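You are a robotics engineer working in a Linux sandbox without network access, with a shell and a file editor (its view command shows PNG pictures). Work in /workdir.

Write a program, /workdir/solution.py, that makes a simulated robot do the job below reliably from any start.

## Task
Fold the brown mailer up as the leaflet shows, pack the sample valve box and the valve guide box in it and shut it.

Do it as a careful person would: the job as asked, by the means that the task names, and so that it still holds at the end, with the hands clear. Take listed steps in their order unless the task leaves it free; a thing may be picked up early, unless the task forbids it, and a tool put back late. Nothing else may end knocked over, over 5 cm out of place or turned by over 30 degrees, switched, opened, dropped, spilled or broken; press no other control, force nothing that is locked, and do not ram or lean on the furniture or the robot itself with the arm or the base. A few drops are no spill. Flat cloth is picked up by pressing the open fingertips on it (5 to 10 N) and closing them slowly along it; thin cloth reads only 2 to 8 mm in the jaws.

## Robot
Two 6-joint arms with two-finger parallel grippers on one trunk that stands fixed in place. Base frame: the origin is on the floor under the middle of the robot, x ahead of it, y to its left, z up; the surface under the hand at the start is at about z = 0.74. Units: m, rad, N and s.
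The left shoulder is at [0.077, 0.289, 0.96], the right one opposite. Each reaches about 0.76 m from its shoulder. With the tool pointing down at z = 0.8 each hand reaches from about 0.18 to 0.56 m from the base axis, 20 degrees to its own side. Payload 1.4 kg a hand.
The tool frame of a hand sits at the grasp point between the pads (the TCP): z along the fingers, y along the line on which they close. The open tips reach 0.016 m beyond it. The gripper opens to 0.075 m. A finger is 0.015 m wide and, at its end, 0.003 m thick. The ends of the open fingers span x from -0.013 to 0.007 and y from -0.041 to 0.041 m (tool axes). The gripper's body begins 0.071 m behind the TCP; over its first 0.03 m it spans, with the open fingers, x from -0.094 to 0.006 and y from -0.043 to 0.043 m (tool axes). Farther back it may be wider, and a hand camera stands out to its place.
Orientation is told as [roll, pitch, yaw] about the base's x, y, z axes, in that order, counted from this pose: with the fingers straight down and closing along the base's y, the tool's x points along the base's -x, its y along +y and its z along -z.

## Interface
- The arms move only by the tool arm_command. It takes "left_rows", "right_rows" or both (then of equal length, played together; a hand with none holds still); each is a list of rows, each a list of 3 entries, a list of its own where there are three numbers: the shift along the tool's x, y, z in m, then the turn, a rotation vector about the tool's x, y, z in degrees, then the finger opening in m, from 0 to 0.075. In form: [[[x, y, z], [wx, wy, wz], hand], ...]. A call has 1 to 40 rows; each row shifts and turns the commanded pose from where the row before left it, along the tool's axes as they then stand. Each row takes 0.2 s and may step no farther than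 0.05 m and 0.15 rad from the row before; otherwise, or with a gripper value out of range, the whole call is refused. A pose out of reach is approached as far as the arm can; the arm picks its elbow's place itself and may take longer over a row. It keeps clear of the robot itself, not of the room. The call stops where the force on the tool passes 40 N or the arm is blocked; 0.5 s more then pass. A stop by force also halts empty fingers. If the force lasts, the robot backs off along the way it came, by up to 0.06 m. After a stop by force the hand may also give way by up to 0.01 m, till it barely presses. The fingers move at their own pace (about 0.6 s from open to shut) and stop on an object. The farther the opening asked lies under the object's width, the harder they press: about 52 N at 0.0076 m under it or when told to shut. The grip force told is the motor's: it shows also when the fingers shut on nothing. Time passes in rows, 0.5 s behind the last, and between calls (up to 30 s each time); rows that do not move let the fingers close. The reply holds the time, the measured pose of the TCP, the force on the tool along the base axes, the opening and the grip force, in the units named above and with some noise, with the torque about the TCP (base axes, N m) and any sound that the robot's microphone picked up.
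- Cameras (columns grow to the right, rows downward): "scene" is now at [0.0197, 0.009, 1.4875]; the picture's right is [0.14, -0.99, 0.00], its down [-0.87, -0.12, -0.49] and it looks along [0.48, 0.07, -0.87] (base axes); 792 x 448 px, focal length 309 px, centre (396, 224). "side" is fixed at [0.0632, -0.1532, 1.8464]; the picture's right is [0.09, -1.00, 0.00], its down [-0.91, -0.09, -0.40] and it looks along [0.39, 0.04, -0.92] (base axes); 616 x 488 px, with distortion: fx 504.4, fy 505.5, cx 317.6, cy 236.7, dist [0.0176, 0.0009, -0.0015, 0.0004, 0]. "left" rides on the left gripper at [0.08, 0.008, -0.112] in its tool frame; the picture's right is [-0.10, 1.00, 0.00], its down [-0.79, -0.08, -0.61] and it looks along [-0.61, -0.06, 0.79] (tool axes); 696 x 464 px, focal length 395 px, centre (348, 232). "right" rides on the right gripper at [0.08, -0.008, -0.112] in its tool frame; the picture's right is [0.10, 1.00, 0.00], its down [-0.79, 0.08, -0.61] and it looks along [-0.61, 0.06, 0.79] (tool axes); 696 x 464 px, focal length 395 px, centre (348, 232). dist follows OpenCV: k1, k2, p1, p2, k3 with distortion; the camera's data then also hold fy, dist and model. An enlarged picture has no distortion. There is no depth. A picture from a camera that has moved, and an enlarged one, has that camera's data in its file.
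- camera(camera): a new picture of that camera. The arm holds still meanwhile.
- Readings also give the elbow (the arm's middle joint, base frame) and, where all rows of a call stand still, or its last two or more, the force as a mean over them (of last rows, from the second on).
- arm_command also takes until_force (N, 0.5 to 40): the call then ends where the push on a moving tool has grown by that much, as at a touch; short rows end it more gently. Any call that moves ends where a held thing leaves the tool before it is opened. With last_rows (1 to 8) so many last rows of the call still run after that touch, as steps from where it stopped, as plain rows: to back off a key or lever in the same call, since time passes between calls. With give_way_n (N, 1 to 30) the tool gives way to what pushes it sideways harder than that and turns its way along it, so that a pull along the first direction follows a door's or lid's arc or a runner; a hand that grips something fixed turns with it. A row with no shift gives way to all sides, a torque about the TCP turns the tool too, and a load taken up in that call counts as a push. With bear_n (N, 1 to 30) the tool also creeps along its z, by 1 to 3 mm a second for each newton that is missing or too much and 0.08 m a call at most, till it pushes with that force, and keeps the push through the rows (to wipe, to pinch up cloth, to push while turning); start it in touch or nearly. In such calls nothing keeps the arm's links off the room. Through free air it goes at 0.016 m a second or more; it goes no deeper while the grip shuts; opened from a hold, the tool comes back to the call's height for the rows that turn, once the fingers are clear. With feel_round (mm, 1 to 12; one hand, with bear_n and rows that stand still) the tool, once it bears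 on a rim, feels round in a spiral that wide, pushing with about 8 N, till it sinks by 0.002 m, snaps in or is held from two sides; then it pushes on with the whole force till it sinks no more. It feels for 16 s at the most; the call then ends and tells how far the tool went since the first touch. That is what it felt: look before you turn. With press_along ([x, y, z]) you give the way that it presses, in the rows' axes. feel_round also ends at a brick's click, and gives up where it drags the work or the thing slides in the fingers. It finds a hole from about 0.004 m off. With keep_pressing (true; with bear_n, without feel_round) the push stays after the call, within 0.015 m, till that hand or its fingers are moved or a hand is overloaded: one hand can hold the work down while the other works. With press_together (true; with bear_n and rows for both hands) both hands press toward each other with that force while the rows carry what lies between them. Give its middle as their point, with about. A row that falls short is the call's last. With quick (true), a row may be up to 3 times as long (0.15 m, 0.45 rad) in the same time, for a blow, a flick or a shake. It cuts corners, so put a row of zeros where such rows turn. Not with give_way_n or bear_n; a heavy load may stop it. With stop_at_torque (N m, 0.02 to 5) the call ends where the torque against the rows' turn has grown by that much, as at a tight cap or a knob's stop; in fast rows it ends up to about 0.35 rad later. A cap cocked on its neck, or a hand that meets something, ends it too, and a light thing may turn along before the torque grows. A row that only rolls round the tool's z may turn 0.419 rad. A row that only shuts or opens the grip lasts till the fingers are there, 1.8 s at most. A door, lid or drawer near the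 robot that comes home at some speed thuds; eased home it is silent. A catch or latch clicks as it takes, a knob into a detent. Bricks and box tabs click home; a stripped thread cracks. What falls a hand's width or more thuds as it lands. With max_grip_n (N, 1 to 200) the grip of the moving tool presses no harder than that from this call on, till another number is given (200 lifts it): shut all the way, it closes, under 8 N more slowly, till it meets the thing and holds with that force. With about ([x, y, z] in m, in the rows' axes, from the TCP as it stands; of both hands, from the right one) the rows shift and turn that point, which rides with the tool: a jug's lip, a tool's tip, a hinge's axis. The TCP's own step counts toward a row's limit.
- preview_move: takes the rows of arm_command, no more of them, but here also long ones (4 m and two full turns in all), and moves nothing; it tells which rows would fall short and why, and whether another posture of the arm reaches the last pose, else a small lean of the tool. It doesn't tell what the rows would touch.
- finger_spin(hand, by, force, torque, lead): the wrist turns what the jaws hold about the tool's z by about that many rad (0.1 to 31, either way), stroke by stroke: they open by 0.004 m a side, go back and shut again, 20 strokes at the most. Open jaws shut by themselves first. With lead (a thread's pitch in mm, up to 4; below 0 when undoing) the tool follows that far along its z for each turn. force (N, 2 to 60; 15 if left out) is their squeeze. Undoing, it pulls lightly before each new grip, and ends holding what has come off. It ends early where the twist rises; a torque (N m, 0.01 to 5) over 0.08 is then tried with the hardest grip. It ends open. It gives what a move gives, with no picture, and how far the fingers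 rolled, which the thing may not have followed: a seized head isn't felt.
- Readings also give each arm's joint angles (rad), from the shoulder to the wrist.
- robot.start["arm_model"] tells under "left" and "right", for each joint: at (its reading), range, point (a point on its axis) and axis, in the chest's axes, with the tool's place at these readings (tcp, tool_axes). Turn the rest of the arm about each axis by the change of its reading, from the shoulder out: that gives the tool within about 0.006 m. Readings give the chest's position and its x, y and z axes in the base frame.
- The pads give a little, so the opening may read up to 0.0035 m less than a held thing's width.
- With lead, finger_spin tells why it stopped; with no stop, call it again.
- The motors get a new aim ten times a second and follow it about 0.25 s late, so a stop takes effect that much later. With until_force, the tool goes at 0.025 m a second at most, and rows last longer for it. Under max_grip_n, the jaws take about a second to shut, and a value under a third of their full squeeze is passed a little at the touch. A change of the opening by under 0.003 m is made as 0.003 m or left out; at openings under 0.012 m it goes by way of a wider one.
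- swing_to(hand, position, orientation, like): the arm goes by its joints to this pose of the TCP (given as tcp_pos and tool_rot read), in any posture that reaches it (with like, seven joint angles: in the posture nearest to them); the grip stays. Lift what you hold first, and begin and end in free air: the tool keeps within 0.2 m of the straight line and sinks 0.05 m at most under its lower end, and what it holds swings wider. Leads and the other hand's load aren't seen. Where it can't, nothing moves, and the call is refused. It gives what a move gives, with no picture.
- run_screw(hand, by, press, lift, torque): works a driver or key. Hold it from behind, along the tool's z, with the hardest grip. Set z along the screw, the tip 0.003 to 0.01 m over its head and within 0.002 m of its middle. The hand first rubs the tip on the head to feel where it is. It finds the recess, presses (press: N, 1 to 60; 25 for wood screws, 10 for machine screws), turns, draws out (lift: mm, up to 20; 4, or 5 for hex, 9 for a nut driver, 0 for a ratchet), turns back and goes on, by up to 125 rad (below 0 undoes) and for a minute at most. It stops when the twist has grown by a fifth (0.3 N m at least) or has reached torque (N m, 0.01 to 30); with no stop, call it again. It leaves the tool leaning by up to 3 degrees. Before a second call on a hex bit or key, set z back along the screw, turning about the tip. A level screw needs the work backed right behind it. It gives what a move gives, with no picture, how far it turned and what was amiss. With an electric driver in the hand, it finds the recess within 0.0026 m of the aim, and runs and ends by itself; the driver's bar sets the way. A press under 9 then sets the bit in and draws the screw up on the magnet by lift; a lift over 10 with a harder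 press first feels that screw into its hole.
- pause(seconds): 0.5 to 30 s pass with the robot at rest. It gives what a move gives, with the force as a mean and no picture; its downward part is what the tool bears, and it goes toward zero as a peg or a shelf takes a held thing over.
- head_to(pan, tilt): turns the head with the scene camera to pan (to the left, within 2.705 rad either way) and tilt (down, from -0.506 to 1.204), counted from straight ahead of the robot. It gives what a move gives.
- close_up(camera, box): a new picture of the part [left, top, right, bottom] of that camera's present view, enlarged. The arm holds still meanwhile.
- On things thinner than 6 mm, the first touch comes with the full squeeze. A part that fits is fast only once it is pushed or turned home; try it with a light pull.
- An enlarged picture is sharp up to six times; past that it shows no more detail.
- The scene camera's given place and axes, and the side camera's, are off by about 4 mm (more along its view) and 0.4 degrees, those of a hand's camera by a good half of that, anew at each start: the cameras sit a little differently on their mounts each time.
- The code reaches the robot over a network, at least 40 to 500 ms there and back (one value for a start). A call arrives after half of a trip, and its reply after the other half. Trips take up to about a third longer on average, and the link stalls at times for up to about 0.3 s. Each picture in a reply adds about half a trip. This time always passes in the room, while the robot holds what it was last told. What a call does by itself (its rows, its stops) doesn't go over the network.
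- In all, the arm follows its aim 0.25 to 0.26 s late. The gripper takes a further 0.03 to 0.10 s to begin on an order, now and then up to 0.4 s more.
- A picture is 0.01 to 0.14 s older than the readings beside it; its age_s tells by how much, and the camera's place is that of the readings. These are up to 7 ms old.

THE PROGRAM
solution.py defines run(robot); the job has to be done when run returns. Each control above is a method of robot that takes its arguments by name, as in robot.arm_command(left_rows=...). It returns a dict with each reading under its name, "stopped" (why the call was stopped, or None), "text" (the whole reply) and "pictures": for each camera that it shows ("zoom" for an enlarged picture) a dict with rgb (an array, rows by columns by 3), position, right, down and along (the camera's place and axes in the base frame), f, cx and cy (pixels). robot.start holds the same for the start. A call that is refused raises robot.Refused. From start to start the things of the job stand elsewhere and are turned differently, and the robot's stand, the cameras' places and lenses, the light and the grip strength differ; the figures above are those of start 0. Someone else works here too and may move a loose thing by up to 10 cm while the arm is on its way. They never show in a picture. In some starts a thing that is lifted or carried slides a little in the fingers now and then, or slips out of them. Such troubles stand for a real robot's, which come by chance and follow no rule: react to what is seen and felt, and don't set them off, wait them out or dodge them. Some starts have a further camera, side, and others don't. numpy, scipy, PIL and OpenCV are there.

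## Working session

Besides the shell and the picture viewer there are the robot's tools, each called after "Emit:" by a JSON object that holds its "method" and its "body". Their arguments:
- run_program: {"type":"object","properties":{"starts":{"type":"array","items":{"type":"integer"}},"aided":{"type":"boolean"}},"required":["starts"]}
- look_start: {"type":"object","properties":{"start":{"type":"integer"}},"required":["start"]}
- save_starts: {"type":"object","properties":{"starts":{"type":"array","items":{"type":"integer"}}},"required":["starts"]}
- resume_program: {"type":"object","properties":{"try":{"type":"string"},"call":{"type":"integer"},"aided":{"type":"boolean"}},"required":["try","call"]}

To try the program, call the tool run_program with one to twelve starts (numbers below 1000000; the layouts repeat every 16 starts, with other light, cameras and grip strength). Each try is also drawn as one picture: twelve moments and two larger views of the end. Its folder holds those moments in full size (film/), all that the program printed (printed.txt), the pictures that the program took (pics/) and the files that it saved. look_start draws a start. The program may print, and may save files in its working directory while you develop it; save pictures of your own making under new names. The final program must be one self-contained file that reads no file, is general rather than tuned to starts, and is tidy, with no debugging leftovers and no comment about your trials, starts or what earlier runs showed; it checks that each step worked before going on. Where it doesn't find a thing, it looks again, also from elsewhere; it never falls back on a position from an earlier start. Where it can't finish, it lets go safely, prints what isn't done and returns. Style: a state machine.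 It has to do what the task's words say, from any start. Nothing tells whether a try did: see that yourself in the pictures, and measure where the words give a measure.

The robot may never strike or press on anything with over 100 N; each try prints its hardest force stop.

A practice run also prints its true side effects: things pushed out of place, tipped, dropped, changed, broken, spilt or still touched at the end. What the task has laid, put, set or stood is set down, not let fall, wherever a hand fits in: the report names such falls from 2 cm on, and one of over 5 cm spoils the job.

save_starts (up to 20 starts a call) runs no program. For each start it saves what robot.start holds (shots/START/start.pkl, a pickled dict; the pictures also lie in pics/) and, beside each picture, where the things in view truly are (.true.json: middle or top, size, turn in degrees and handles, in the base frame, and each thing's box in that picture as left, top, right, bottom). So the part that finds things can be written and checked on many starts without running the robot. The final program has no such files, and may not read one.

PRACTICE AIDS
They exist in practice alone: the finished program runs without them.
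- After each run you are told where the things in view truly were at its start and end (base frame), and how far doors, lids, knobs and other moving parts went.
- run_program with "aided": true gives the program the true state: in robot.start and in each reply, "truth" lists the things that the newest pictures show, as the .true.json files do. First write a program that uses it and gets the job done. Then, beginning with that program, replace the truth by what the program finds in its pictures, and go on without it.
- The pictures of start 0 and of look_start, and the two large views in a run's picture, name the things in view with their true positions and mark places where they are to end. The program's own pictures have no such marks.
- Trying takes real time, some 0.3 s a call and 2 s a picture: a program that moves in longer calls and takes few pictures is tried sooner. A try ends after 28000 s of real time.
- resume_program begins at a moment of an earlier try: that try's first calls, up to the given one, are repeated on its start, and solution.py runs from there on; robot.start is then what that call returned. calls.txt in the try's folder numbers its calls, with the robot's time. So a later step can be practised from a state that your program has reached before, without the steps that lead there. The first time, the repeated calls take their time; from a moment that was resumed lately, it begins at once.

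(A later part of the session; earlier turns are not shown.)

```bash
cd /workdir; cat core.py
```

```text
import itertools
import re
from collections import Counter, namedtuple
from functools import partial

import cv2
import numpy as np
from scipy.optimize import least_squares
from scipy.spatial.transform import Rotation

inv = np.linalg.inv
norm = np.linalg.norm
rad = np.radians

# ---------------------------------------------------------------- geometry


def unit(v):
    v = np.array(v, float)
    return v / norm(v)


def pose(p, R=np.eye(3)):
    T = np.eye(4)
    T[:3, :3], T[:3, 3] = R, p
    return T


def turn(v):
    """Rotation matrix of a rotation vector."""
    return cv2.Rodrigues(np.array(v, float))[0]


def turn_of(R):
    return Rotation.from_matrix(R).as_rotvec()


def Rx(a):
    c, s = np.cos(a), np.sin(a)
    return np.array([[1, 0, 0], [0, c, -s], [0, s, c]])


def Ry(a):
    c, s = np.cos(a), np.sin(a)
    return np.array([[c, 0, s], [0, 1, 0], [-s, 0, c]])


def Rz(a):
    c, s = np.cos(a), np.sin(a)
    return np.array([[c, -s, 0], [s, c, 0], [0, 0, 1]])


def twist(x):
    return pose(x[:3], turn(x[3:]))


def twist_of(T):
    return np.r_[T[:3, 3], turn_of(T[:3, :3])]


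def apply(T, X):
    return np.asarray(X) @ T[:3, :3].T + T[:3, 3]


def between(A, B, u):
    return pose(A[:3, 3] + (B[:3, 3] - A[:3, 3]) * u, A[:3, :3] @ turn(turn_of(A[:3, :3].T @ B[:3, :3]) * u))


def stride(A, B, length, angle):
    """How many steps of this length or angle lie between two poses."""
    step = twist_of(inv(A) @ B)
    return max(norm(step[:3]) / length, norm(step[3:]) / angle)


def on_table(x):
    return pose([x[0], x[1], TABLE], Rz(x[2]))


def flat_of(M):
    return np.array([M[0, 3], M[1, 3], np.arctan2(M[1, 0], M[0, 0])])


# ---------------------------------------------------------------- the arms

TABLE = 0.74
SIDE = {'left': 1.0, 'right': -1.0}
DOWN = np.diag([-1.0, 1.0, -1.0])
LIMITS = np.array([[-2.583, -1.536, 0.035, -1.536, 0.035, -2.059], [3.019, 2.059, 3.054, 1.536, 3.107, 2.059]])
UPPER, FORE, FORE_BEND, WRIST = 0.264, np.hypot(0.245, 0.06), np.arctan2(0.06, 0.245), 0.074
HAND = np.array([0.044, 0.0, 0.1663])
TIP = 0.015
FLEX = np.array([0, 0.7, 1.8, 6.2, 4.7, 0]) / 1000      # rad for each N m of weight
PLAY = np.array([2.7, 0.8, 0.3, 0.6, 1.2, 0.7]) / 1000  # backlash, rad
LAG = np.array([4.3, 13.3, 9.0, 10.5, 9.5, 8.0]) / 1000  # how far friction holds a joint behind its aim
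STIFF = np.array([75, 75, 75, 10, 10, 10])              # N m for each rad between a joint and its aim


def links(s, q):
    """Joint places, the two axes across the wrist, and the tool pose of the arm on side s."""
    R = Rz(-s * q[0])
    p0 = np.array([0.06, 0.3 * s, 0.96])
    p1 = p0 + R @ [0.02, 0, 0]
    R = R @ Ry(q[1])
    p2 = p1 + R @ [0, 0, UPPER]
    R = R @ Ry(q[2] - np.pi / 2)
    p3 = p2 + R @ [0.245, 0, 0.06]
    R = R @ Ry(q[3] - np.pi / 2)
    p4 = p3 - R[:, 2] * WRIST
    tool = R @ Rx(s * (q[4] - np.pi / 2)) @ Rz(s * q[5]) @ DOWN
    return [p0, p1, p2, p3, p4], R, pose(p4 + tool @ HAND, tool)


def forward(s, q):
    return links(s, q)[2]


def inverse(s, T):
    """Joint angles for a tool pose; None where it is too far."""
    W = T[:3, 3] - T[:3, :3] @ HAND - [0.06, 0.3 * s, 0.96]
    heading = np.arctan2(W[1], W[0])
    R = Rz(-heading) @ T[:3, :3] @ DOWN
    a, b, c = np.arctan2(R[0, 2], R[2, 2]), -np.arcsin(np.clip(R[1, 2], -1, 1)), np.arctan2(R[1, 0], R[1, 1])
    r, z = np.hypot(W[0], W[1]) - 0.02 + WRIST * np.sin(a), W[2] + WRIST * np.cos(a)
    cos = (r * r + z * z - UPPER ** 2 - FORE ** 2) / (2 * UPPER * FORE)
    if abs(cos) > 1:
        return None
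    bend = np.arccos(cos)
    q2 = np.arctan2(r, z) - np.arctan2(FORE * np.sin(bend), UPPER + FORE * cos)
    q3 = bend + FORE_BEND
    return np.array([-s * heading, q2, q3, (a - q2 - q3) % (2 * np.pi) - np.pi, np.pi / 2 + s * b, s * c])


def slack(q):
    return -1.0 if q is None else min((q - LIMITS[0]).min(), (LIMITS[1] - q).min())


def sag(s, q):
    """How far the arm's weight bends each joint beyond its motor."""
    p, R, T = links(s, q)
    centres = np.array([(p[1] + p[2]) / 2, (p[2] + p[3]) / 2, (p[3] + p[4]) / 2, p[4] + T[:3, 2] * 0.02,
                        p[4] + T[:3, :3] @ [0.005, 0, 0.075]])
    weights = np.array([1.3, 1.0, 0.45, 0.4, 0.7]) * 9.81
    torque = np.zeros(6)
    for j, axis in zip(range(1, 5), (R[:, 1], R[:, 1], R[:, 1], s * R[:, 0])):
        lever = weights[j - 1:] @ (centres[j - 1:] - p[j])
        torque[j] = lever[0] * axis[1] - lever[1] * axis[0]
    return FLEX * torque


def yielding(s, q, wrench):
    """How far beyond q the motors must aim for the tool to push with this force and torque."""
    p, R, T = links(s, q)
    axes = np.array([[0, 0, -s], R[:, 1], R[:, 1], R[:, 1], s * R[:, 0], -s * T[:3, 2]])
    return np.sum(axes * (np.cross(T[:3, 3] - np.array(p + p[-1:]), wrench[:3]) + wrench[3:]), axis=1) / STIFF


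def told_pose(reply, name):
    return pose(reply[name + '_tcp_pos'], Rotation.from_euler('xyz', reply[name + '_tool_rot']).as_matrix() @ DOWN)


class Stuck(Exception):
    """A step cannot be done."""


# A place on a hand's way: tool pose, opening, the force it exerts, the spot (x, y) of the fingertip that does, and a further torque.
Go = namedtuple('Go', 'pose grip force spot torque', defaults=(None, (0, 0, 0), (0, 0), (0, 0, 0)))


class Arm:
    """One arm: its errors (joint offsets, stand, camera mount), what it was told and where it is."""
    SPREAD = np.array([0.035] * 6 + [0.01, 0.006, 0.005, 0.008, 0.012, 0.001] + [0.002] * 3 + [0.004] * 3)

    def __init__(self, name, reply):
        self.name, self.s = name, SIDE[name]
        self.errors = np.zeros(18)
        self.way = np.zeros(6)
        self.cargo, self.holding = np.zeros((0, 5)), False
        self.read(reply)
        self.lose(reply)
        self.grip = min(0.075, self.width)
        right, down, along = [-0.0974 * self.s, 0.9952, 0], [-0.7871, -0.077 * self.s, -0.612], [-0.6091, -0.0597 * self.s, 0.7908]
        self.mount = pose([0.0795, 0.0077 * self.s, -0.1129], Rotation.from_matrix(np.column_stack([right, down, along])).as_matrix())

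    def read(self, reply):
        self.q = inverse(self.s, told_pose(reply, self.name))
        self.force = np.array(reply[self.name + '_wrist_force'])
        self.width = reply[self.name + '_grip_width']

    def lose(self, reply):
        """The commanded pose is no longer known: take the measured one for it."""
        self.told, self.aim, self.lost = told_pose(reply, self.name), self.q.copy(), True
        self.lead, self.wrench = np.zeros(6), np.zeros(6)

    def home(self):
        """A pose beside the work, out of the head camera's view of it."""
        return pose([0.27, 0.50 * self.s, 0.98], Rz(0.7 * self.s) @ DOWN)

    def stand(self, e):
        foot = np.array([0.06, 0.3 * self.s, 0.96])
        R = turn(e[9:12])
        return pose(foot + e[6:9] - R @ foot, R)

    def tool_at(self, q, way, e=None):
        e = self.errors if e is None else e
        return self.stand(e) @ forward(self.s, q + e[:6] + sag(self.s, q) - PLAY * way)

    def camera_at(self, q, way, e=None):
        e = self.errors if e is None else e
        return self.tool_at(q, way, e) @ self.mount @ twist(e[12:])

    def tool(self):
        """Where the tool truly is."""
        return self.tool_at(self.q, self.way)

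    def goal(self):
        """Where the tool was last sent."""
        return self.tool_at(self.aim, np.zeros(6))

    def joints_for(self, T):
        q = inverse(self.s, inv(self.stand(self.errors)) @ T)
        if q is None:
            return None
        q = q - self.errors[:6]
        return q - sag(self.s, q)

    def order(self, q, grip, wrench):
        """The pose to command for joint angles q, aimed ahead by what friction and the push take."""
        step = q - self.aim
        self.way = np.clip(self.way + step / 0.004, -1, 1)
        self.lead = np.clip(self.lead + 3 * step, -LAG, LAG) if abs(step).max() > 1e-6 else self.lead
        self.aim, self.wrench = q, wrench
        beyond = yielding(self.s, q, wrench)
        beyond /= max(1, stride(forward(self.s, q), forward(self.s, q + beyond), 0.125, np.pi))
        q = q + self.lead + PLAY * self.way + beyond
        return forward(self.s, np.clip(q, LIMITS[0] + 0.012, LIMITS[1] - 0.012)), grip

    def rows(self, T, grip, parts):
        """Rows that lead the commanded pose to T."""
        rows = []
        for left in range(parts, 0, -1):
            U = between(self.told, T, 1 / left)
            step = twist_of(inv(self.told) @ U)
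            self.told, self.grip = U, self.grip + (grip - self.grip) / left
            rows.append([step[:3].tolist(), np.degrees(step[3:]).tolist(), float(np.clip(self.grip, 0, 0.075))])
        return rows


# Balls round the hand, in tool axes: centre, radius, and which finger carries it.
BALLS = np.array([[0, 0, 6, 11, 1], [0, 0, 6, 11, -1], [-12, 3, -17, 22, 1], [-12, -3, -17, 22, -1],
                  [-28, 8, -45, 36, 1], [-28, -8, -45, 36, -1], [-18, 22, -77, 34, 0], [-18, -22, -77, 34, 0],
                  [-70, 22, -75, 36, 0], [-70, -22, -75, 36, 0], [-44, 0, -120, 34, 0], [-44, 0, -166, 44, 0],
                  [40, 0, -125, 16, 0], [90, 0, -120, 28, 0]]) / [1000, 1000, 1000, 1000, 1]
STAND = [(pose([0, 0, 0.885]), [0.17, 0.44, 0.03]), (pose([-0.05, 0, 1.2]), [0.1, 0.08, 0.45])]
LEAFLET = (pose([0.68, -0.48, 0.9], Rz(-0.22)), [0.15, 0.36, 0.25])
BENCH = (pose([0.6, 0, TABLE - 0.1]), [0.6, 1.0, 0.1])


def balls(arm, q, grip):
    """Centres and radii of balls that cover the hand, what it carries, and the forearm."""
    p, R, T = links(arm.s, q + arm.errors[:6])
    parts = np.vstack([BALLS, arm.cargo])
    hand = apply(T, parts[:, :3] + np.outer(parts[:, 4], [0, grip / 2, 0]))
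    motor = [p[4] + R[:, 0] * 0.066, (p[3] + p[4]) / 2 + R[:, 0] * 0.055]
    fore = [p[3] + (p[2] - p[3]) * u for u in (0, 0.25, 0.5, 0.75, 1)]
    return apply(arm.stand(arm.errors), np.vstack([hand, motor, fore])), np.r_[parts[:, 3], 0.042, 0.038, [0.05] * 5]


def gap(centres, radii, blocks):
    """The least distance between balls and blocks (pose, half size)."""
    return min((norm(np.maximum(abs((centres - T[:3, 3]) @ T[:3, :3]) - half, 0), axis=1) - radii).min() for T, half in blocks)


def aimed(point, z, y, touch=(0, 0)):
    """The tool pose with fingers along z, closing along y, whose tip has its spot touch (x, y) at point."""
    z = unit(z)
    x = unit(np.cross(y, z))
    R = np.column_stack([x, np.cross(z, x), z])
    return pose(np.asarray(point) - R @ [touch[0], touch[1], TIP], R)


def leaning(degrees, towards):
    """The direction that is turned from straight down by so much towards a level direction."""
    return np.r_[unit(towards[:2]) * np.sin(rad(degrees)), -np.cos(rad(degrees))]


def raised(T, by):
    return pose([0, 0, by]) @ T


def backed(T, by):
    return T @ pose([0, 0, -by])


class Rig:
    """Both arms, and ways through free air."""

    def __init__(self, robot):
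        self.robot = robot
        self.arms = {name: Arm(name, robot.start) for name in SIDE}
        self.left, self.right = self.arms['left'], self.arms['right']
        self.reply = robot.start
        self.leaflet = LEAFLET
        self.clicks = 0

    def other(self, arm):
        return self.right if arm is self.left else self.left

    def obstacles(self):
        return []

    def take(self, reply):
        for arm in self.arms.values():
            arm.read(reply)
        self.reply = reply
        self.clicks += str(reply.get('heard', '')).count('click')
        return reply

    def follow(self, paths, rest=0, **options):
        """paths: for each arm equally many (joint angles, opening, wrench), one for each row."""
        marks = list(zip(*(p + p[-1:] * rest for p in paths.values())))
        rows, origin = {a: [] for a in paths}, []
        for index, mark in enumerate(marks):
            orders = {a: a.order(*m) for a, m in zip(paths, mark)}
            parts = 1 + int(max(stride(a.told, T, 0.045, 0.14) for a, (T, _) in orders.items()))
            origin += [index] * parts
            for a, (T, grip) in orders.items():
                rows[a] += a.rows(T, grip, parts)
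        for k in range(0, len(origin), 40):
            reply = self.take(self.robot.arm_command(**{a.name + '_rows': r[k:k + 40] for a, r in rows.items()}, **options))
            trouble = reply['stopped'] or next((v for k, v in reply.items() if 'out of reach' in k), None)
            if trouble:
                row = re.search(r'row (\d+)', trouble)
                row = min(k + int(row.group(1)), len(origin)) - 1 if row else k
                holds = {a: (a.aim, a.grip, a.wrench) for a in self.arms.values() if a not in rows and a.wrench.any()}
                for arm in self.arms.values() if reply['stopped'] else rows:
                    arm.lose(reply)
                for arm in rows:
                    arm.grip = rows[arm][row][2]
                if 'left the tool' not in trouble or any(len(a.cargo) for a in rows):
                    raise Stuck('a move was cut short: %s' % trouble)
                ahead = marks[min(origin[row] + 1, len(marks) - 1):]
                paths = {**dict(zip(paths, zip(*ahead))), **{a: [hold] * len(ahead) for a, hold in holds.items()}}
                return self.follow({a: [(*path[0][:2], path[0][2] * u) for u in (0.25, 0.5, 0.75)] + list(path)
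                                    for a, path in paths.items()}, **options)

    def move(self, plans, speed=0.1, rest=0, **options):
        """plans: for each arm a list of poses or Go; the lists are played together, leg by leg, each at its speed."""
        at = {a: (a.goal(), a.grip, a.wrench) for a in plans}
        paths = {a: [] for a in plans}
        for k in range(max(len(p) for p in plans.values())):
            to = {}
            for a, p in plans.items():
                go = p[min(k, len(p) - 1)]
                go = go if isinstance(go, Go) else Go(go)
                torque = np.cross(go.pose[:3, :3] @ [*go.spot, TIP], go.force) + go.torque
                to[a] = (go.pose, at[a][1] if go.grip is None else go.grip, np.r_[go.force, torque])
            v = speed[min(k, len(speed) - 1)] if isinstance(speed, list) else speed
            count = 1 + int(max(max(stride(at[a][0], to[a][0], 0.2 * v, min(0.11, 1.2 * v)), norm(to[a][2] - at[a][2]) / 6) for a in plans))
            for a in plans:
                for u in np.arange(1, count + 1) / count:
                    q = a.joints_for(between(at[a][0], to[a][0], u))
                    if slack(q) < 0.015:
                        raise Stuck('the %s arm does not reach' % a.name)
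                    paths[a].append((q, *(was + (now - was) * u for was, now in zip(at[a][1:], to[a][1:]))))
            at = to
        self.follow(paths, rest, **options)

    def settle(self, arms, within=0.0012, tries=3):
        """Nudge free arms until they are where they were sent."""
        for _ in range(tries):
            astray = [a for a in arms if stride(a.tool(), a.goal(), within, 12 * within) > 1]
            if not astray:
                break
            for a in astray:
                miss = a.aim + PLAY * a.way - a.q
                big = abs(miss) > 0.0015
                same = np.sign(miss) == np.sign(a.lead)
                more = np.clip(a.lead + miss, -2.5 * LAG, 2.5 * LAG)
                a.lead = np.where(big, np.where(same, more, 0.9 * LAG * np.sign(miss)), a.lead)
                a.way = np.where(big, np.clip(a.way + miss / 0.004, -1, 1), a.way)
            self.follow({a: [(a.aim, a.grip, a.wrench)] for a in astray})

    def room(self, arm, q, grip, blocks, others):
        """How much room the arm has at these joint angles."""
        centres, radii = balls(arm, q, grip)
        apart = (norm(centres[:, None] - others[0], axis=2) - radii[:, None] - others[1]).min()
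        return min(gap(centres, radii, blocks), apart - 0.01, gap(centres[:-1], radii[:-1], STAND))

    def way_to(self, arm, T, grip):
        """Joint angles, row by row, on a clear way to T; None if there is none."""
        end = arm.joints_for(T)
        if slack(end) < 0.02:
            return None
        other = self.other(arm)
        others, blocks = balls(other, other.q, other.width), [BENCH, self.leaflet] + self.obstacles()
        wide = max(grip, arm.grip)
        needs = [min(0.02, self.room(arm, q, wide, blocks, others) - 0.002) for q in (arm.aim, end)]
        ends = arm.goal()[:3, 3], T[:3, 3]

        def leg(a, b):
            count = int(np.ceil(max(abs(b - a).max() / 0.1, 1)))
            while True:
                path = [a + (b - a) * u for u in np.linspace(0, 1, count + 1)]
                tools = [forward(arm.s, q) for q in path]
                steps = np.array([twist_of(inv(A) @ B) for A, B in zip(tools, tools[1:])])
                if norm(steps[:, :3], axis=1).max() < 0.03 and norm(steps[:, 3:], axis=1).max() < 0.105:
                    break
                count += 1 + count // 4
            for q, tool in zip(path[1:], tools[1:]):
                need = min(n + 0.2 * max(0, norm(tool[:3, 3] - p) - 0.04) for n, p in zip(needs, ends))
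                if self.room(arm, q, wide, blocks, others) < min(0.02, need):
                    return None
            return path[1:]

        def escapes(U):
            near = [raised(U, 0.07), backed(U, 0.08), raised(U, 0.15), raised(backed(U, 0.08), 0.08)]
            near += [pose(Rz(a) @ [0.06, 0, 0.04]) @ U for a in np.arange(4) * np.pi / 2]
            return [q for q in map(arm.joints_for, near) if slack(q) > 0.02]

        # Two trees of clear legs grow from the ends until one can be joined to the other.
        trees, chance = [[[arm.aim]], [[end]]], np.random.default_rng(0)
        tries = [escapes(arm.goal()), escapes(T)]
        direct = leg(arm.aim, end)
        for count in range(0 if direct else 600):
            k = count % 2
            if tries[k]:
                branch, q = trees[k][0], tries[k].pop(0)
            else:
                branch = trees[k][chance.integers(len(trees[k]))]
                pull = arm.joints_for(arm.home()) - branch[-1]
                q = branch[-1] + pull * chance.uniform(0, 1) ** 3 + chance.normal(0, chance.uniform(0.04, 0.3), 6)
            twig = slack(q) > 0.02 and leg(branch[-1], q)
            if twig:
                trees[k].append(branch + twig)
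                for facing in sorted(trees[1 - k], key=lambda b: norm(b[-1] - q))[:2]:
                    out, back = (trees[k][-1], facing) if k == 0 else (facing, trees[k][-1])
                    bridge = leg(out[-1], back[-1])
                    if bridge:
                        return out[1:] + bridge + back[-2::-1]
        return direct

    def travel(self, arm, T, grip=None):
        """Go to T through free air."""
        grip = arm.grip if grip is None else grip
        path = self.way_to(arm, T, grip)
        if path is None:
            raise Stuck('the %s arm finds no clear way' % arm.name)
        self.follow({arm: [(q, grip, np.zeros(6)) for q in path]})
        if arm.lost:
            self.retell(arm)

    def retell(self, arm):
        """Tell the robot the arm's pose afresh, so that rows count from a known place."""
        told = forward(arm.s, arm.aim)
        rot = Rotation.from_matrix(told[:3, :3] @ DOWN).as_euler('xyz')
        self.take(self.robot.swing_to(hand=arm.name, position=told[:3, 3].tolist(), orientation=rot.tolist(),
                                      like=[*arm.aim[:2], 0.0, *arm.aim[2:]]))
        arm.told, arm.lead, arm.lost = told, np.zeros(6), False

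    def go_home(self, *arms):
        for arm in arms or (self.left, self.right):
            if norm(twist_of(inv(arm.goal()) @ arm.home())) > 0.05:
                self.travel(arm, arm.home())

    def pause(self, seconds):
        self.take(self.robot.pause(seconds=seconds))

    def picture(self, name):
        return self.robot.camera(camera=name)['pictures'][name]
```

```bash
cd /workdir; cat mk.sh exp_full.py tail.py rs.sh v.sh; cat fake.py | head -70; sh mk.sh exp_full.py; ls shots | tr '\n' ' '
```

```text
cd /workdir; cat core.py vis.py eyes.py job.py machine.py > final.py; cat final.py dev.py ${1:-exp.py} tail.py > solution.py; python3 -c "import ast;ast.parse(open('solution.py').read())"
CHEAT=True
def print(*a): P(*a) if a[0][0].isupper() else 0
def run(robot): fresh(robot).run()
_run=run
def run(robot):
    import traceback
    try: _run(robot)
    except SystemExit: P('until')
    except Exception as e: P('EXC',type(e).__name__,str(e)[:200],[(f.name,f.lineno) for f in traceback.extract_tb(e.__traceback__)][1:7])
# sh rs.sh RUN CALL [until] [cheat]
cd /workdir; cat > exp.py <<F
CHEAT=${4:-True}
def print(*a): P(*a) if a[0][0].isupper() else 0
def run(robot):
    g=load(robot,'$1',$2); g.until='$3'; g.run()
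F
sh mk.sh
cd /workdir; d=$(sh last.sh); echo $d $(tail -1 $d/calls.txt); cat $d/out.txt; grep -A12 Traceback $d/printed.txt | tail -4; [ -n "$1" ] && python3 mont.py /tmp/a.png ${2:-3} ${3:-0.7} $(ls $d/pics/*.png | tail -$1); true
# offline dry run of the state machine: python3 fake.py START [clearance mm]; vision is stubbed, steps are taken to succeed
import sys,pickle,os,json
from PIL import Image
src=open('/workdir/solution.py').read(); G={'__name__':'x'}; exec(src,G); exec(open('/workdir/geo.py').read(),G); G['Image']=Image; globals().update({k:v for k,v in G.items() if k[:2]!='__' and k!='print'})
os.chdir('/tmp')
for f in('log.pkl','out.txt','looks.pkl'): os.path.exists(f) and os.remove(f)
G['save']=lambda *a:None
class Refused(Exception): pass
class Fake:
    Refused=Refused
    def __init__(s,n):
        s.start=pickle.load(open('/workdir/shots/%d/start.pkl'%n,'rb')); s.start['truth']=[]
        for c in('scene','side','left','right'):
            p='/workdir/shots/%d/pics/000_%s.true.json'%(n,c)
            if os.path.exists(p): t=json.load(open(p)); s.start['truth']+=t if isinstance(t,list) else t['things']
        s.T={a:told_pose(s.start,a) for a in SIDE}; s.w={a:0.075 for a in SIDE}; s.box=0
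    def rep(s):
        r={'stopped':None,'t':0,'pictures':{**s.start['pictures'],'zoom':s.start['pictures']['scene']}}
        for a in SIDE:
            r[a+'_tcp_pos']=s.T[a][:3,3]; r[a+'_tool_rot']=Rotation.from_matrix(s.T[a][:3,:3]@DOWN).as_euler('xyz'); r[a+'_wrist_force']=[0,0,0]; r[a+'_grip_width']=max(s.w[a],s.box); r[a+'_finger_force']=0; r[a+'_torque']=[0,0,0]
        return r
    def swing_to(s,hand,position,orientation,like):
        s.T[hand]=pose(position,Rotation.from_euler('xyz',orientation).as_matrix()@DOWN); return s.rep()
    def arm_command(s,**k):
        s.box=0.039*(k.get('max_grip_n')==12) if 'max_grip_n' in k else s.box
        for a in SIDE:
            for r in k.get(a+'_rows',[]):
                assert norm(r[0])<=0.05 and norm(rad(r[1]))<=0.15 and 0<=r[2]<=0.075,r
                s.T[a]=s.T[a]@twist(np.r_[r[0],rad(r[1])]); s.w[a]=r[2]
        return s.rep()
    def __getattr__(s,k): return lambda **kw:s.rep()
f=Fake(int(sys.argv[1])); D=G['Dev']; tr=f.start['truth']
G['LAG'][:]=0; G['PLAY'][:]=0; G['yielding']=lambda *a:np.zeros(6)
G['find_leaflet']=lambda v:(pose([0.611,-0.474,0.873],Rz(rad(-10))),[0.1,0.24,0.135]) if sys.argv[1]=='10' else (pose([0.75,-0.45,0.873]),[0.1,0.24,0.135])
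def sb(g):
    if g.M is None: g.M=truth_M(tr)
def sx(g,name): g.boxes.setdefault(name,truth_boxes(tr)[name])
def sl(g,goal,_o=G['Hands'].slide_blank): _o(g,goal); g.M=goal
def la(g,arm,count):
    n=sum(bool(g.way_to(arm,T,0.075)) for T in g.viewpoints(arm,count)); g.sights[arm.name]+=[0]*n
D.see_blank=sb; D.see_box=sx; D.see_mailer=lambda g,c:g.mailer_view(*itertools.chain(*c)); D.slide_blank=sl; D.learn_arm=la
G['fit_box']=lambda v,n,B:(B,1)
if os.environ.get('PRE'): exec(os.environ['PRE'],G)
if len(sys.argv)>2:
    REP={}; lim=float(sys.argv[2])/1000; only=sys.argv[3:]
    def fo(g,paths,*a,_o=G['Rig'].follow,**k):
        key=where()
        if REP.get('key')!=key: flush(); REP['key']=key
        if not only or any(o in key for o in only):
          for marks in list(zip(*paths.values()))[::-1][::2]:
            h={n:(x.goal(),max(x.grip,0.003)) for n,x in g.arms.items()}
            for x,m in zip(paths,marks): h[x.name]=(x.tool_at(m[0],np.zeros(6)),m[1])
            for kk,v in clearances(h,g.M,g.angles,lim).items() if g.M is not None else ():
                if kk[0] in[x.name[0] for x in paths] or kk[2]=='LEFT': REP.setdefault('c',{})[kk]=min(v,REP.get('c',{}).get(kk,99))
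        return _o(g,paths,*a,**k)
    def flush():
        if REP.get('c'): P('    ',REP['key'],' '.join('%s.%s/%s=%d'%(*k,v) for k,v in REP['c'].items() if not(k[1]=='tip' and k[2] in('table','base'))))
        REP.clear()
    G['Rig'].follow=fo
G['run'](f); print(open('out.txt').read())
0 1 10 11 116 117 118 119 12 120 121 122 123 124 125 126 127 128 129 13 130 131 132 133 134 135 14 15 2 3 4 5 6 7 8 9 
```

```bash
cd /workdir; for n in 1 3 4 5 7 9; do (timeout 280 python3 fake.py $n 2>&1 | grep -E "BROKE|EXC|Not done|folded|Error" | cut -c1-200 | sed "s/^/$n: /") ; done
```

```text
1: Not done: roll the right side wall home; roll the left side wall home; pack the valve guide box; pack the sample valve box; fold the tuck flap; fold the right wing of the lid; fold the left wing of th
3: Not done: roll the right side wall home; roll the left side wall home; pack the valve guide box; pack the sample valve box; fold the tuck flap; fold the right wing of the lid; fold the left wing of th
4: Not done: roll the right side wall home; roll the left side wall home; pack the valve guide box; pack the sample valve box; fold the tuck flap; fold the right wing of the lid; fold the left wing of th
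5: Not done: roll the right side wall home; roll the left side wall home; pack the valve guide box; pack the sample valve box; fold the tuck flap; fold the right wing of the lid; fold the left wing of th
7: Not done: roll the right side wall home; roll the left side wall home; pack the valve guide box; pack the sample valve box; fold the tuck flap; fold the right wing of the lid; fold the left wing of th
9: Not done: roll the right side wall home; roll the left side wall home; pack the valve guide box; pack the sample valve box; fold the tuck flap; fold the right wing of the lid; fold the left wing of th
```

```bash
cd /workdir; sed -i "s/r={'stopped':None,'t':0,/r={'stopped':None,'t':0,'heard':'click'*(where().startswith('latch')),/" fake.py; for n in 1 9; do (timeout 280 python3 fake.py $n 2>&1 | grep -E "BROKE|EXC|Not done|folded|Error" | cut -c1-200 | sed "s/^/$n: /") ; done; cat runs/057_start0/out.txt | tail -20
```

```text
1: The mailer is folded, packed and shut.
9: The mailer is folded, packed and shut.
  ~ 362 roll_side stopped in row 8 (right hand) the held thing left the tool; the commanded pose is now the 
  ~ 370 latch<roll_side heard click, click
   vis (0 -1 -0.5) lFE=5 T=9
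343 roll the right side wall hom: F=88 rO=90 rT=90 rI=89 B=88 (392 5 -90) t893
   vis (0 -2 -1.4) lFE=7 T=6
381 roll the left side wall home: lFE=79 lBE=82 (392 0 -90) t965
until
```

```bash
cd /workdir; ls runs | tail -5; sh mk.sh exp_full.py; tail -12 solution.py
```

```text
055_start0
055_start2
055_start8
056_start0
057_start0
    def survey(g):
        Job.survey(g); t=[t for t in g.robot.truth if 'leaflet' in t['name']]
        P('   leaflet',flat_of(g.leaflet[0]),'%.2f'%g.leaflet[1][1],[(x['centre'][:2],x['yaw']) for x in t])
CHEAT=True
def print(*a): P(*a) if a[0][0].isupper() else 0
def run(robot): fresh(robot).run()
_run=run
def run(robot):
    import traceback
    try: _run(robot)
    except SystemExit: P('until')
    except Exception as e: P('EXC',type(e).__name__,str(e)[:200],[(f.name,f.lineno) for f in traceback.extract_tb(e.__traceback__)][1:7])
```

Emit:
{"method": "run_program", "body": {"starts": [1,3,4,5,7,9], "aided": true}}

```text
start 1: the program ran to its end; ended at 1068 s after 442 calls; force stops 0; side effects: none; picture: runs/058_start1/film.png
truly, at the start (base frame, m): brown mailer middle [0.476, 0.066, 0.741], turned -39.0 degrees; sample valve box middle [0.257, 0.328, 0.757], turned 30.0 degrees; brown mailer inside top [0.478, 0.069, 0.743], turned -39.0 degrees; valve guide box middle [0.419, -0.259, 0.75], turned 136.0 degrees; brown mailer left inner wall middle [0.325, 0.188, 0.741], turned to 0.0 degrees (shut 90.0, open 0.0); brown mailer left wall top middle [0.352, 0.167, 0.741], turned to 0.0 degrees (shut 90.0, open 0.0); brown mailer left outer wall middle [0.379, 0.145, 0.741], turned to -0.0 degrees (shut 90.0, open 0.0); brown mailer left front ear middle [0.332, 0.071, 0.741], turned to -0.0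 degrees (shut 90.0, open 0.0); brown mailer left back ear middle [0.441, 0.205, 0.741], turned to 0.0 degrees (shut 90.0, open 0.0); brown mailer front wall middle [0.42, -0.002, 0.741], turned to 0.0 degrees (shut 90.0, open 0.0); brown mailer back wall middle [0.531, 0.134, 0.741], turned to -0.0 degrees (shut 90.0, open 0.0); brown mailer left lid wing middle [0.505, 0.267, 0.741], turned to 0.0 degrees (shut 90.0, open 0.0); brown mailer right front ear middle [0.51, -0.074, 0.741], turned to -0.0 degrees (shut 90.0, open 0.0); brown mailer lid middle [0.586, 0.201, 0.741], turned to -0.0 degrees (shut 90.0, open 0.0); brown mailer right outer wall middle [0.572, -0.014, 0.741], turned to -0.0 degrees (shut 90.0, open 0.0); brown mailer right back ear middle [0.619, 0.06, 0.741], turned to 0.0 degrees (shut 90.0, open 0.0)
truly, at the end (base frame, m): brown mailer middle [0.401, 0.009, 0.741], turned -90.0 degrees; sample valve box middle [0.378, 0.007, 0.76], turned -90.0 degrees; brown mailer inside top [0.405, 0.009, 0.743], turned -90.0 degrees; valve guide box middle [0.427, -0.024, 0.753], turned -93.0 degrees; leaflet middle [0.697, -0.39, 0.873], turned -103.0 degrees; brown mailer left lid wing middle [0.458, 0.114, 0.86], turned to 0.1 degrees (shut 90.0, open 0.0)
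truly, parts that move: brown mailer left inner wall turns from 90 (shut) to 0 (open) degrees: 0 at the start, 0 to 103.6 on the way, 89.1 at the end; brown mailer left wall top turns from 90 (shut) to 0 (open) degrees: 0 at the start, 0 to 90.2 on the way, 90.2 at the end; brown mailer left outer wall turns from 90 (shut) to 0 (open) degrees: -0 at the start, -0 to 90.4 on the way, 89.6 at the end; brown mailer left front ear turns from 90 (shut) to 0 (open) degrees: -0 at the start, -20.9 to 145.4 on the way, 89.5 at the end; brown mailer left back ear turns from 90 (shut) to 0 (open) degrees: 0 at the start, -19.5 to 148.6 on the way, 89.5 at the end; brown mailer front wall turns from 90 (shut) to 0 (open) degrees: 0 at the start, 0 to 144 on the way, 89.3 at the end; brown mailer back wall turns from 90 (shut) to 0 (open) degrees: -0 at the start, -0 to 144.8 on the way, 89.7 at the end; brown mailer left lid wing turns from 90 (shut) to 0 (open) degrees: 0 at the start, 0 to 0.1 on the way, 0.1 at the end

start 3: the program ran to its end; ended at 1266 s after 503 calls; force stops 1, the hardest at 40 N; side effects: none; picture: runs/058_start3/film.png
truly, at the start (base frame, m): brown mailer middle [0.282, 0.046, 0.741], turned -86.0 degrees; sample valve box middle [0.536, 0.305, 0.757], turned 127.0 degrees; brown mailer inside top [0.286, 0.046, 0.743], turned -86.0 degrees; valve guide box middle [0.46, -0.167, 0.75], turned -13.0 degrees; brown mailer right inner wall middle [0.295, -0.147, 0.741], turned to 0.0 degrees (shut 90.0, open 0.0); brown mailer left inner wall middle [0.268, 0.24, 0.741], turned to 0.0 degrees (shut 90.0, open 0.0); brown mailer right wall top middle [0.293, -0.113, 0.741], turned to 0.0 degrees (shut 90.0, open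 0.0); brown mailer left wall top middle [0.271, 0.206, 0.741], turned to 0.0 degrees (shut 90.0, open 0.0); brown mailer right outer wall middle [0.29, -0.079, 0.741], turned to -0.0 degrees (shut 90.0, open 0.0); brown mailer left outer wall middle [0.273, 0.171, 0.741], turned to -0.0 degrees (shut 90.0, open 0.0); brown mailer right front ear middle [0.203, -0.075, 0.741], turned to -0.0 degrees (shut 90.0, open 0.0); leaflet middle [0.682, -0.322, 0.873], turned -100.0 degrees; brown mailer left front ear middle [0.187, 0.155, 0.741], turned to -0.0 degrees (shut 90.0, open 0.0); brown mailer right back ear middle [0.376, -0.062, 0.741], turned to 0.0 degrees (shut 90.0, open 0.0); brown mailer left back ear middle [0.36, 0.167, 0.741], turned to 0.0 degrees (shut 90.0, open 0.0)
truly, at the end (base frame, m): brown mailer middle [0.376, 0.007, 0.741], turned -86.0 degrees; sample valve box middle [0.355, 0.002, 0.76], turned 94.0 degrees; brown mailer inside top [0.38, 0.007, 0.743], turned -86.0 degrees; valve guide box middle [0.404, -0.022, 0.753], turned 92.0 degrees
truly, parts that move: brown mailer right inner wall turns from 90 (shut) to 0 (open) degrees: 0 at the start, 0 to 110.3 on the way, 93.6 at the end; brown mailer left inner wall turns from 90 (shut) to 0 (open) degrees: 0 at the start, 0 to 108.1 on the way, 89.3 at the end; brown mailer right wall top turns from 90 (shut) to 0 (open) degrees: 0 at the start, -0.2 to 85.9 on the way, 85.7 at the end; brown mailer left wall top turns from 90 (shut) to 0 (open) degrees: 0 at the start, 0 to 90.3 on the way, 90.1 at the end; brown mailer right outer wall turns from 90 (shut) to 0 (open) degrees: -0 at the start, -0 to 90.4 on the way, 89.6 at the end; brown mailer left outer wall turns from 90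 (shut) to 0 (open) degrees: -0 at the start, -0 to 90.4 on the way, 89.6 at the end; brown mailer right front ear turns from 90 (shut) to 0 (open) degrees: -0 at the start, -23.6 to 150 on the way, 89.5 at the end; brown mailer left front ear turns from 90 (shut) to 0 (open) degrees: -0 at the start, -23.6 to 144.1 on the way, 89.5 at the end

start 4: the program ran to its end; ended at 1239 s after 600 calls; force stops 0; side effects: none; picture: runs/058_start4/film.png
truly, at the start (base frame, m): brown mailer middle [0.426, -0.085, 0.741], turned -56.0 degrees; sample valve box middle [0.669, 0.147, 0.757], turned 160.0 degrees; brown mailer inside top [0.43, -0.083, 0.743], turned -56.0 degrees; valve guide box middle [0.477, -0.324, 0.75], turned -16.0 degrees; brown mailer right front ear middle [0.419, -0.229, 0.741], turned to -0.0 degrees (shut 90.0, open 0.0); brown mailer left inner wall middle [0.318, 0.076, 0.741], turned to 0.0 degrees (shut 90.0, open 0.0)
truly, at the end (base frame, m): brown mailer middle [0.403, -0.001, 0.741], turned -95.0 degrees; sample valve box middle [0.381, -0.006, 0.76], turned 84.0 degrees; brown mailer inside top [0.407, -0.001, 0.743], turned -95.0 degrees; valve guide box middle [0.427, -0.033, 0.753], turned 83.0 degrees
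truly, parts that move: brown mailer right front ear turns from 90 (shut) to 0 (open) degrees: -0 at the start, -22.6 to 150.5 on the way, 89.5 at the end; brown mailer left inner wall turns from 90 (shut) to 0 (open) degrees: 0 at the start, 0 to 107.6 on the way, 88.9 at the end; brown mailer right inner wall turns from 90 (shut) to 0 (open) degrees: 0 at the start, 0 to 109.4 on the way, 89.9 at the end; brown mailer front wall turns from 90 (shut) to 0 (open) degrees: 0 at the start, 0 to 144.6 on the way, 89.2 at the end; brown mailer left front ear turns from 90 (shut) to 0 (open) degrees: -0 at the start, -22.6 to 150.3 on the way, 89.5 at the end; brown mailer left outer wall turns from 90 (shut) to 0 (open) degrees: -0 at the start, -0.2 to 90.4 on the way, 89.6 at the end; brown mailer back wall turns from 90 (shut) to 0 (open) degrees: -0 at the start, -0 to 144.7 on the way, 89.2 at the end; brown mailer left wall top turns from 90 (shut) to 0 (open) degrees: 0 at the start, 0 to 90.6 on the way, 90.4 at the end

start 5: the program ran to its end; ended at 1170 s after 516 calls; force stops 0; side effects: none; picture: runs/058_start5/film.png
truly, at the start (base frame, m): brown mailer middle [0.41, -0.05, 0.741], turned -72.0 degrees; sample valve box middle [0.256, 0.089, 0.757], turned 73.0 degrees; brown mailer inside top [0.414, -0.049, 0.743], turned -72.0 degrees; valve guide box middle [0.455, -0.38, 0.75], turned 31.0 degrees; brown mailer left inner wall middle [0.352, 0.135, 0.741], turned to 0.0 degrees (shut 90.0, open 0.0); brown mailer left wall top middle [0.362, 0.102, 0.741], turned to 0.0 degrees (shut 90.0, open 0.0); brown mailer left back ear middle [0.458, 0.086, 0.741], turned to 0.0 degrees (shut 90.0, open 0.0); brown mailer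 left outer wall middle [0.372, 0.069, 0.741], turned to -0.0 degrees (shut 90.0, open 0.0); brown mailer right inner wall middle [0.469, -0.235, 0.741], turned to 0.0 degrees (shut 90.0, open 0.0); brown mailer left lid wing middle [0.545, 0.103, 0.741], turned to 0.0 degrees (shut 90.0, open 0.0); brown mailer right front ear middle [0.362, -0.186, 0.741], turned to -0.0 degrees (shut 90.0, open 0.0)
truly, at the end (base frame, m): brown mailer middle [0.371, 0.007, 0.741], turned -88.0 degrees; sample valve box middle [0.35, 0.006, 0.76], turned -88.0 degrees; brown mailer inside top [0.375, 0.007, 0.743], turned -88.0 degrees; valve guide box middle [0.398, -0.023, 0.753], turned -92.0 degrees
truly, parts that move: brown mailer left inner wall turns from 90 (shut) to 0 (open) degrees: 0 at the start, 0 to 109.2 on the way, 89.6 at the end; brown mailer left wall top turns from 90 (shut) to 0 (open) degrees: 0 at the start, 0 to 90.8 on the way, 89.8 at the end; brown mailer left back ear turns from 90 (shut) to 0 (open) degrees: 0 at the start, -18 to 150 on the way, 89.5 at the end; brown mailer left outer wall turns from 90 (shut) to 0 (open) degrees: -0 at the start, -0 to 90.4 on the way, 89.6 at the end; brown mailer right inner wall turns from 90 (shut) to 0 (open) degrees: 0 at the start, 0 to 109.7 on the way, 88.5 at the end; brown mailer left lid wing turns from 90 (shut) to 0 (open) degrees: 0 at the start, 0 to 154 on the way, 92 at the end; brown mailer right front ear turns from 90 (shut) to 0 (open) degrees: -0 at the start, -23.2 to 150.8 on the way, 89.5 at the end; brown mailer right wall top turns from 90 (shut) to 0 (open) degrees: 0 at the start, -0.3 to 91 on the way, 90.8 at the end

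start 7: the program ran to its end; ended at 1158 s after 504 calls; force stops 0; side effects: none; picture: runs/058_start7/film.png
truly, at the start (base frame, m): brown mailer middle [0.39, 0.144, 0.741], turned -69.0 degrees; sample valve box middle [0.395, 0.434, 0.757], turned -119.0 degrees; brown mailer inside top [0.394, 0.145, 0.743], turned -69.0 degrees; valve guide box middle [0.361, -0.266, 0.75], turned 99.0 degrees; brown mailer right front ear middle [0.35, 0.006, 0.741], turned to -0.0 degrees (shut 90.0, open 0.0); brown mailer front wall middle [0.308, 0.113, 0.741], turned to 0.0 degrees (shut 90.0, open 0.0); brown mailer right outer wall middle [0.435, 0.027, 0.741], turned to -0.0 degrees (shut 90.0, open 0.0); brown mailer right wall top middle [0.447, -0.005, 0.741], turned to 0.0 degrees (shut 90.0, open 0.0); brown mailer right inner wall middle [0.459, -0.037, 0.741], turned to 0.0 degrees (shut 90.0, open 0.0); brown mailer left outer wall middle [0.346, 0.261, 0.741], turned to -0.0 degrees (shut 90.0, open 0.0); brown mailer left front ear middle [0.268, 0.221, 0.741], turned to -0.0 degrees (shut 90.0, open 0.0); brown mailer left wall top middle [0.333, 0.293, 0.741], turned to 0.0 degrees (shut 90.0, open 0.0); brown mailer left inner wall middle [0.321, 0.325, 0.741], turned to 0.0 degrees (shut 90.0, open 0.0); brown mailer left back ear middle [0.43, 0.282, 0.741], turned to 0.0 degrees (shut 90.0, open 0.0); brown mailer right back ear middle [0.512, 0.067, 0.741], turned to 0.0 degrees (shut 90.0, open 0.0); brown mailer back wall middle [0.473, 0.175, 0.741], turned to -0.0 degrees (shut 90.0, open 0.0)
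truly, at the end (base frame, m): brown mailer middle [0.37, -0.008, 0.741], turned -87.0 degrees; sample valve box middle [0.35, -0.01, 0.76], turned 93.0 degrees; brown mailer inside top [0.374, -0.008, 0.743], turned -87.0 degrees; valve guide box middle [0.393, -0.038, 0.753], turned 92.0 degrees
truly, parts that move: brown mailer right front ear turns from 90 (shut) to 0 (open) degrees: -0 at the start, -21.2 to 152.5 on the way, 89.5 at the end; brown mailer front wall turns from 90 (shut) to 0 (open) degrees: 0 at the start, 0 to 144.1 on the way, 89.2 at the end; brown mailer right outer wall turns from 90 (shut) to 0 (open) degrees: -0 at the start, -0 to 90.4 on the way, 89.6 at the end; brown mailer right wall top turns from 90 (shut) to 0 (open) degrees: 0 at the start, -0.2 to 90.5 on the way, 89.5 at the end; brown mailer right inner wall turns from 90 (shut) to 0 (open) degrees: 0 at the start, 0 to 105 on the way, 89.8 at the end; brown mailer left outer wall turns from 90 (shut) to 0 (open) degrees: -0 at the start, -0 to 90.4 on the way, 89.6 at the end; brown mailer left front ear turns from 90 (shut) to 0 (open) degrees: -0 at the start, -21.2 to 150.5 on the way, 89.5 at the end; brown mailer left wall top turns from 90 (shut) to 0 (open) degrees: 0 at the start, 0 to 90 on the way, 89 at the end

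start 9: the program ran to its end; ended at 1352 s after 550 calls; force stops 0; side effects: none; picture: runs/058_start9/film.png
truly, at the start (base frame, m): brown mailer middle [0.433, 0.045, 0.741], turned -58.0 degrees; sample valve box middle [0.431, 0.348, 0.757], turned 109.0 degrees; brown mailer inside top [0.436, 0.048, 0.743], turned -58.0 degrees; valve guide box middle [0.335, -0.307, 0.75], turned 174.0 degrees; brown mailer left outer wall middle [0.367, 0.152, 0.741], turned to -0.0 degrees (shut 90.0, open 0.0); brown mailer left wall top middle [0.348, 0.181, 0.741], turned to 0.0 degrees (shut 90.0, open 0.0); brown mailer left inner wall middle [0.33, 0.21, 0.741], turned to 0.0 degrees (shut 90.0, open 0.0); brown mailer front wall middle [0.358, -0.001, 0.741], turned to 0.0 degrees (shut 90.0, open 0.0); brown mailer left back ear middle [0.445, 0.189, 0.741], turned to 0.0 degrees (shut 90.0, open 0.0); brown mailer left front ear middle [0.298, 0.097, 0.741], turned to -0.0 degrees (shut 90.0, open 0.0); brown mailer right front ear middle [0.42, -0.098, 0.741], turned to -0.0 degrees (shut 90.0, open 0.0); brown mailer back wall middle [0.508, 0.092, 0.741], turned to -0.0 degrees (shut 90.0, open 0.0); brown mailer right outer wall middle [0.499, -0.061, 0.741], turned to -0.0 degrees (shut 90.0, open 0.0); brown mailer left lid wing middle [0.525, 0.227, 0.741], turned to 0.0 degrees (shut 90.0, open 0.0); brown mailer right wall top middle [0.517, -0.09, 0.741], turned to 0.0 degrees (shut 90.0, open 0.0); brown mailer right inner wall middle [0.535, -0.119, 0.741], turned to 0.0 degrees (shut 90.0, open 0.0)
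truly, at the end (base frame, m): brown mailer middle [0.378, -0.006, 0.741], turned -88.0 degrees; sample valve box middle [0.357, -0.01, 0.76], turned -88.0 degrees; valve guide box middle [0.4, -0.036, 0.753], turned -88.0 degrees; leaflet middle [0.649, -0.345, 0.873], turned -107.0 degrees
truly, parts that move: brown mailer left outer wall turns from 90 (shut) to 0 (open) degrees: -0 at the start, -0 to 90.4 on the way, 89.6 at the end; brown mailer left wall top turns from 90 (shut) to 0 (open) degrees: 0 at the start, 0 to 90.2 on the way, 89.8 at the end; brown mailer left inner wall turns from 90 (shut) to 0 (open) degrees: 0 at the start, 0 to 108.5 on the way, 89.6 at the end; brown mailer front wall turns from 90 (shut) to 0 (open) degrees: 0 at the start, 0 to 145.3 on the way, 89.2 at the end; brown mailer left back ear turns from 90 (shut) to 0 (open) degrees: 0 at the start, -19.7 to 149.4 on the way, 89.5 at the end; brown mailer left front ear turns from 90 (shut) to 0 (open) degrees: -0 at the start, -24.5 to 149.8 on the way, 89.5 at the end; brown mailer right front ear turns from 90 (shut) to 0 (open) degrees: -0 at the start, -24.5 to 149 on the way, 89.5 at the end; brown mailer back wall turns from 90 (shut) to 0 (open) degrees: -0 at the start, -0.1 to 144.9 on the way, 91.2 at the end
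```

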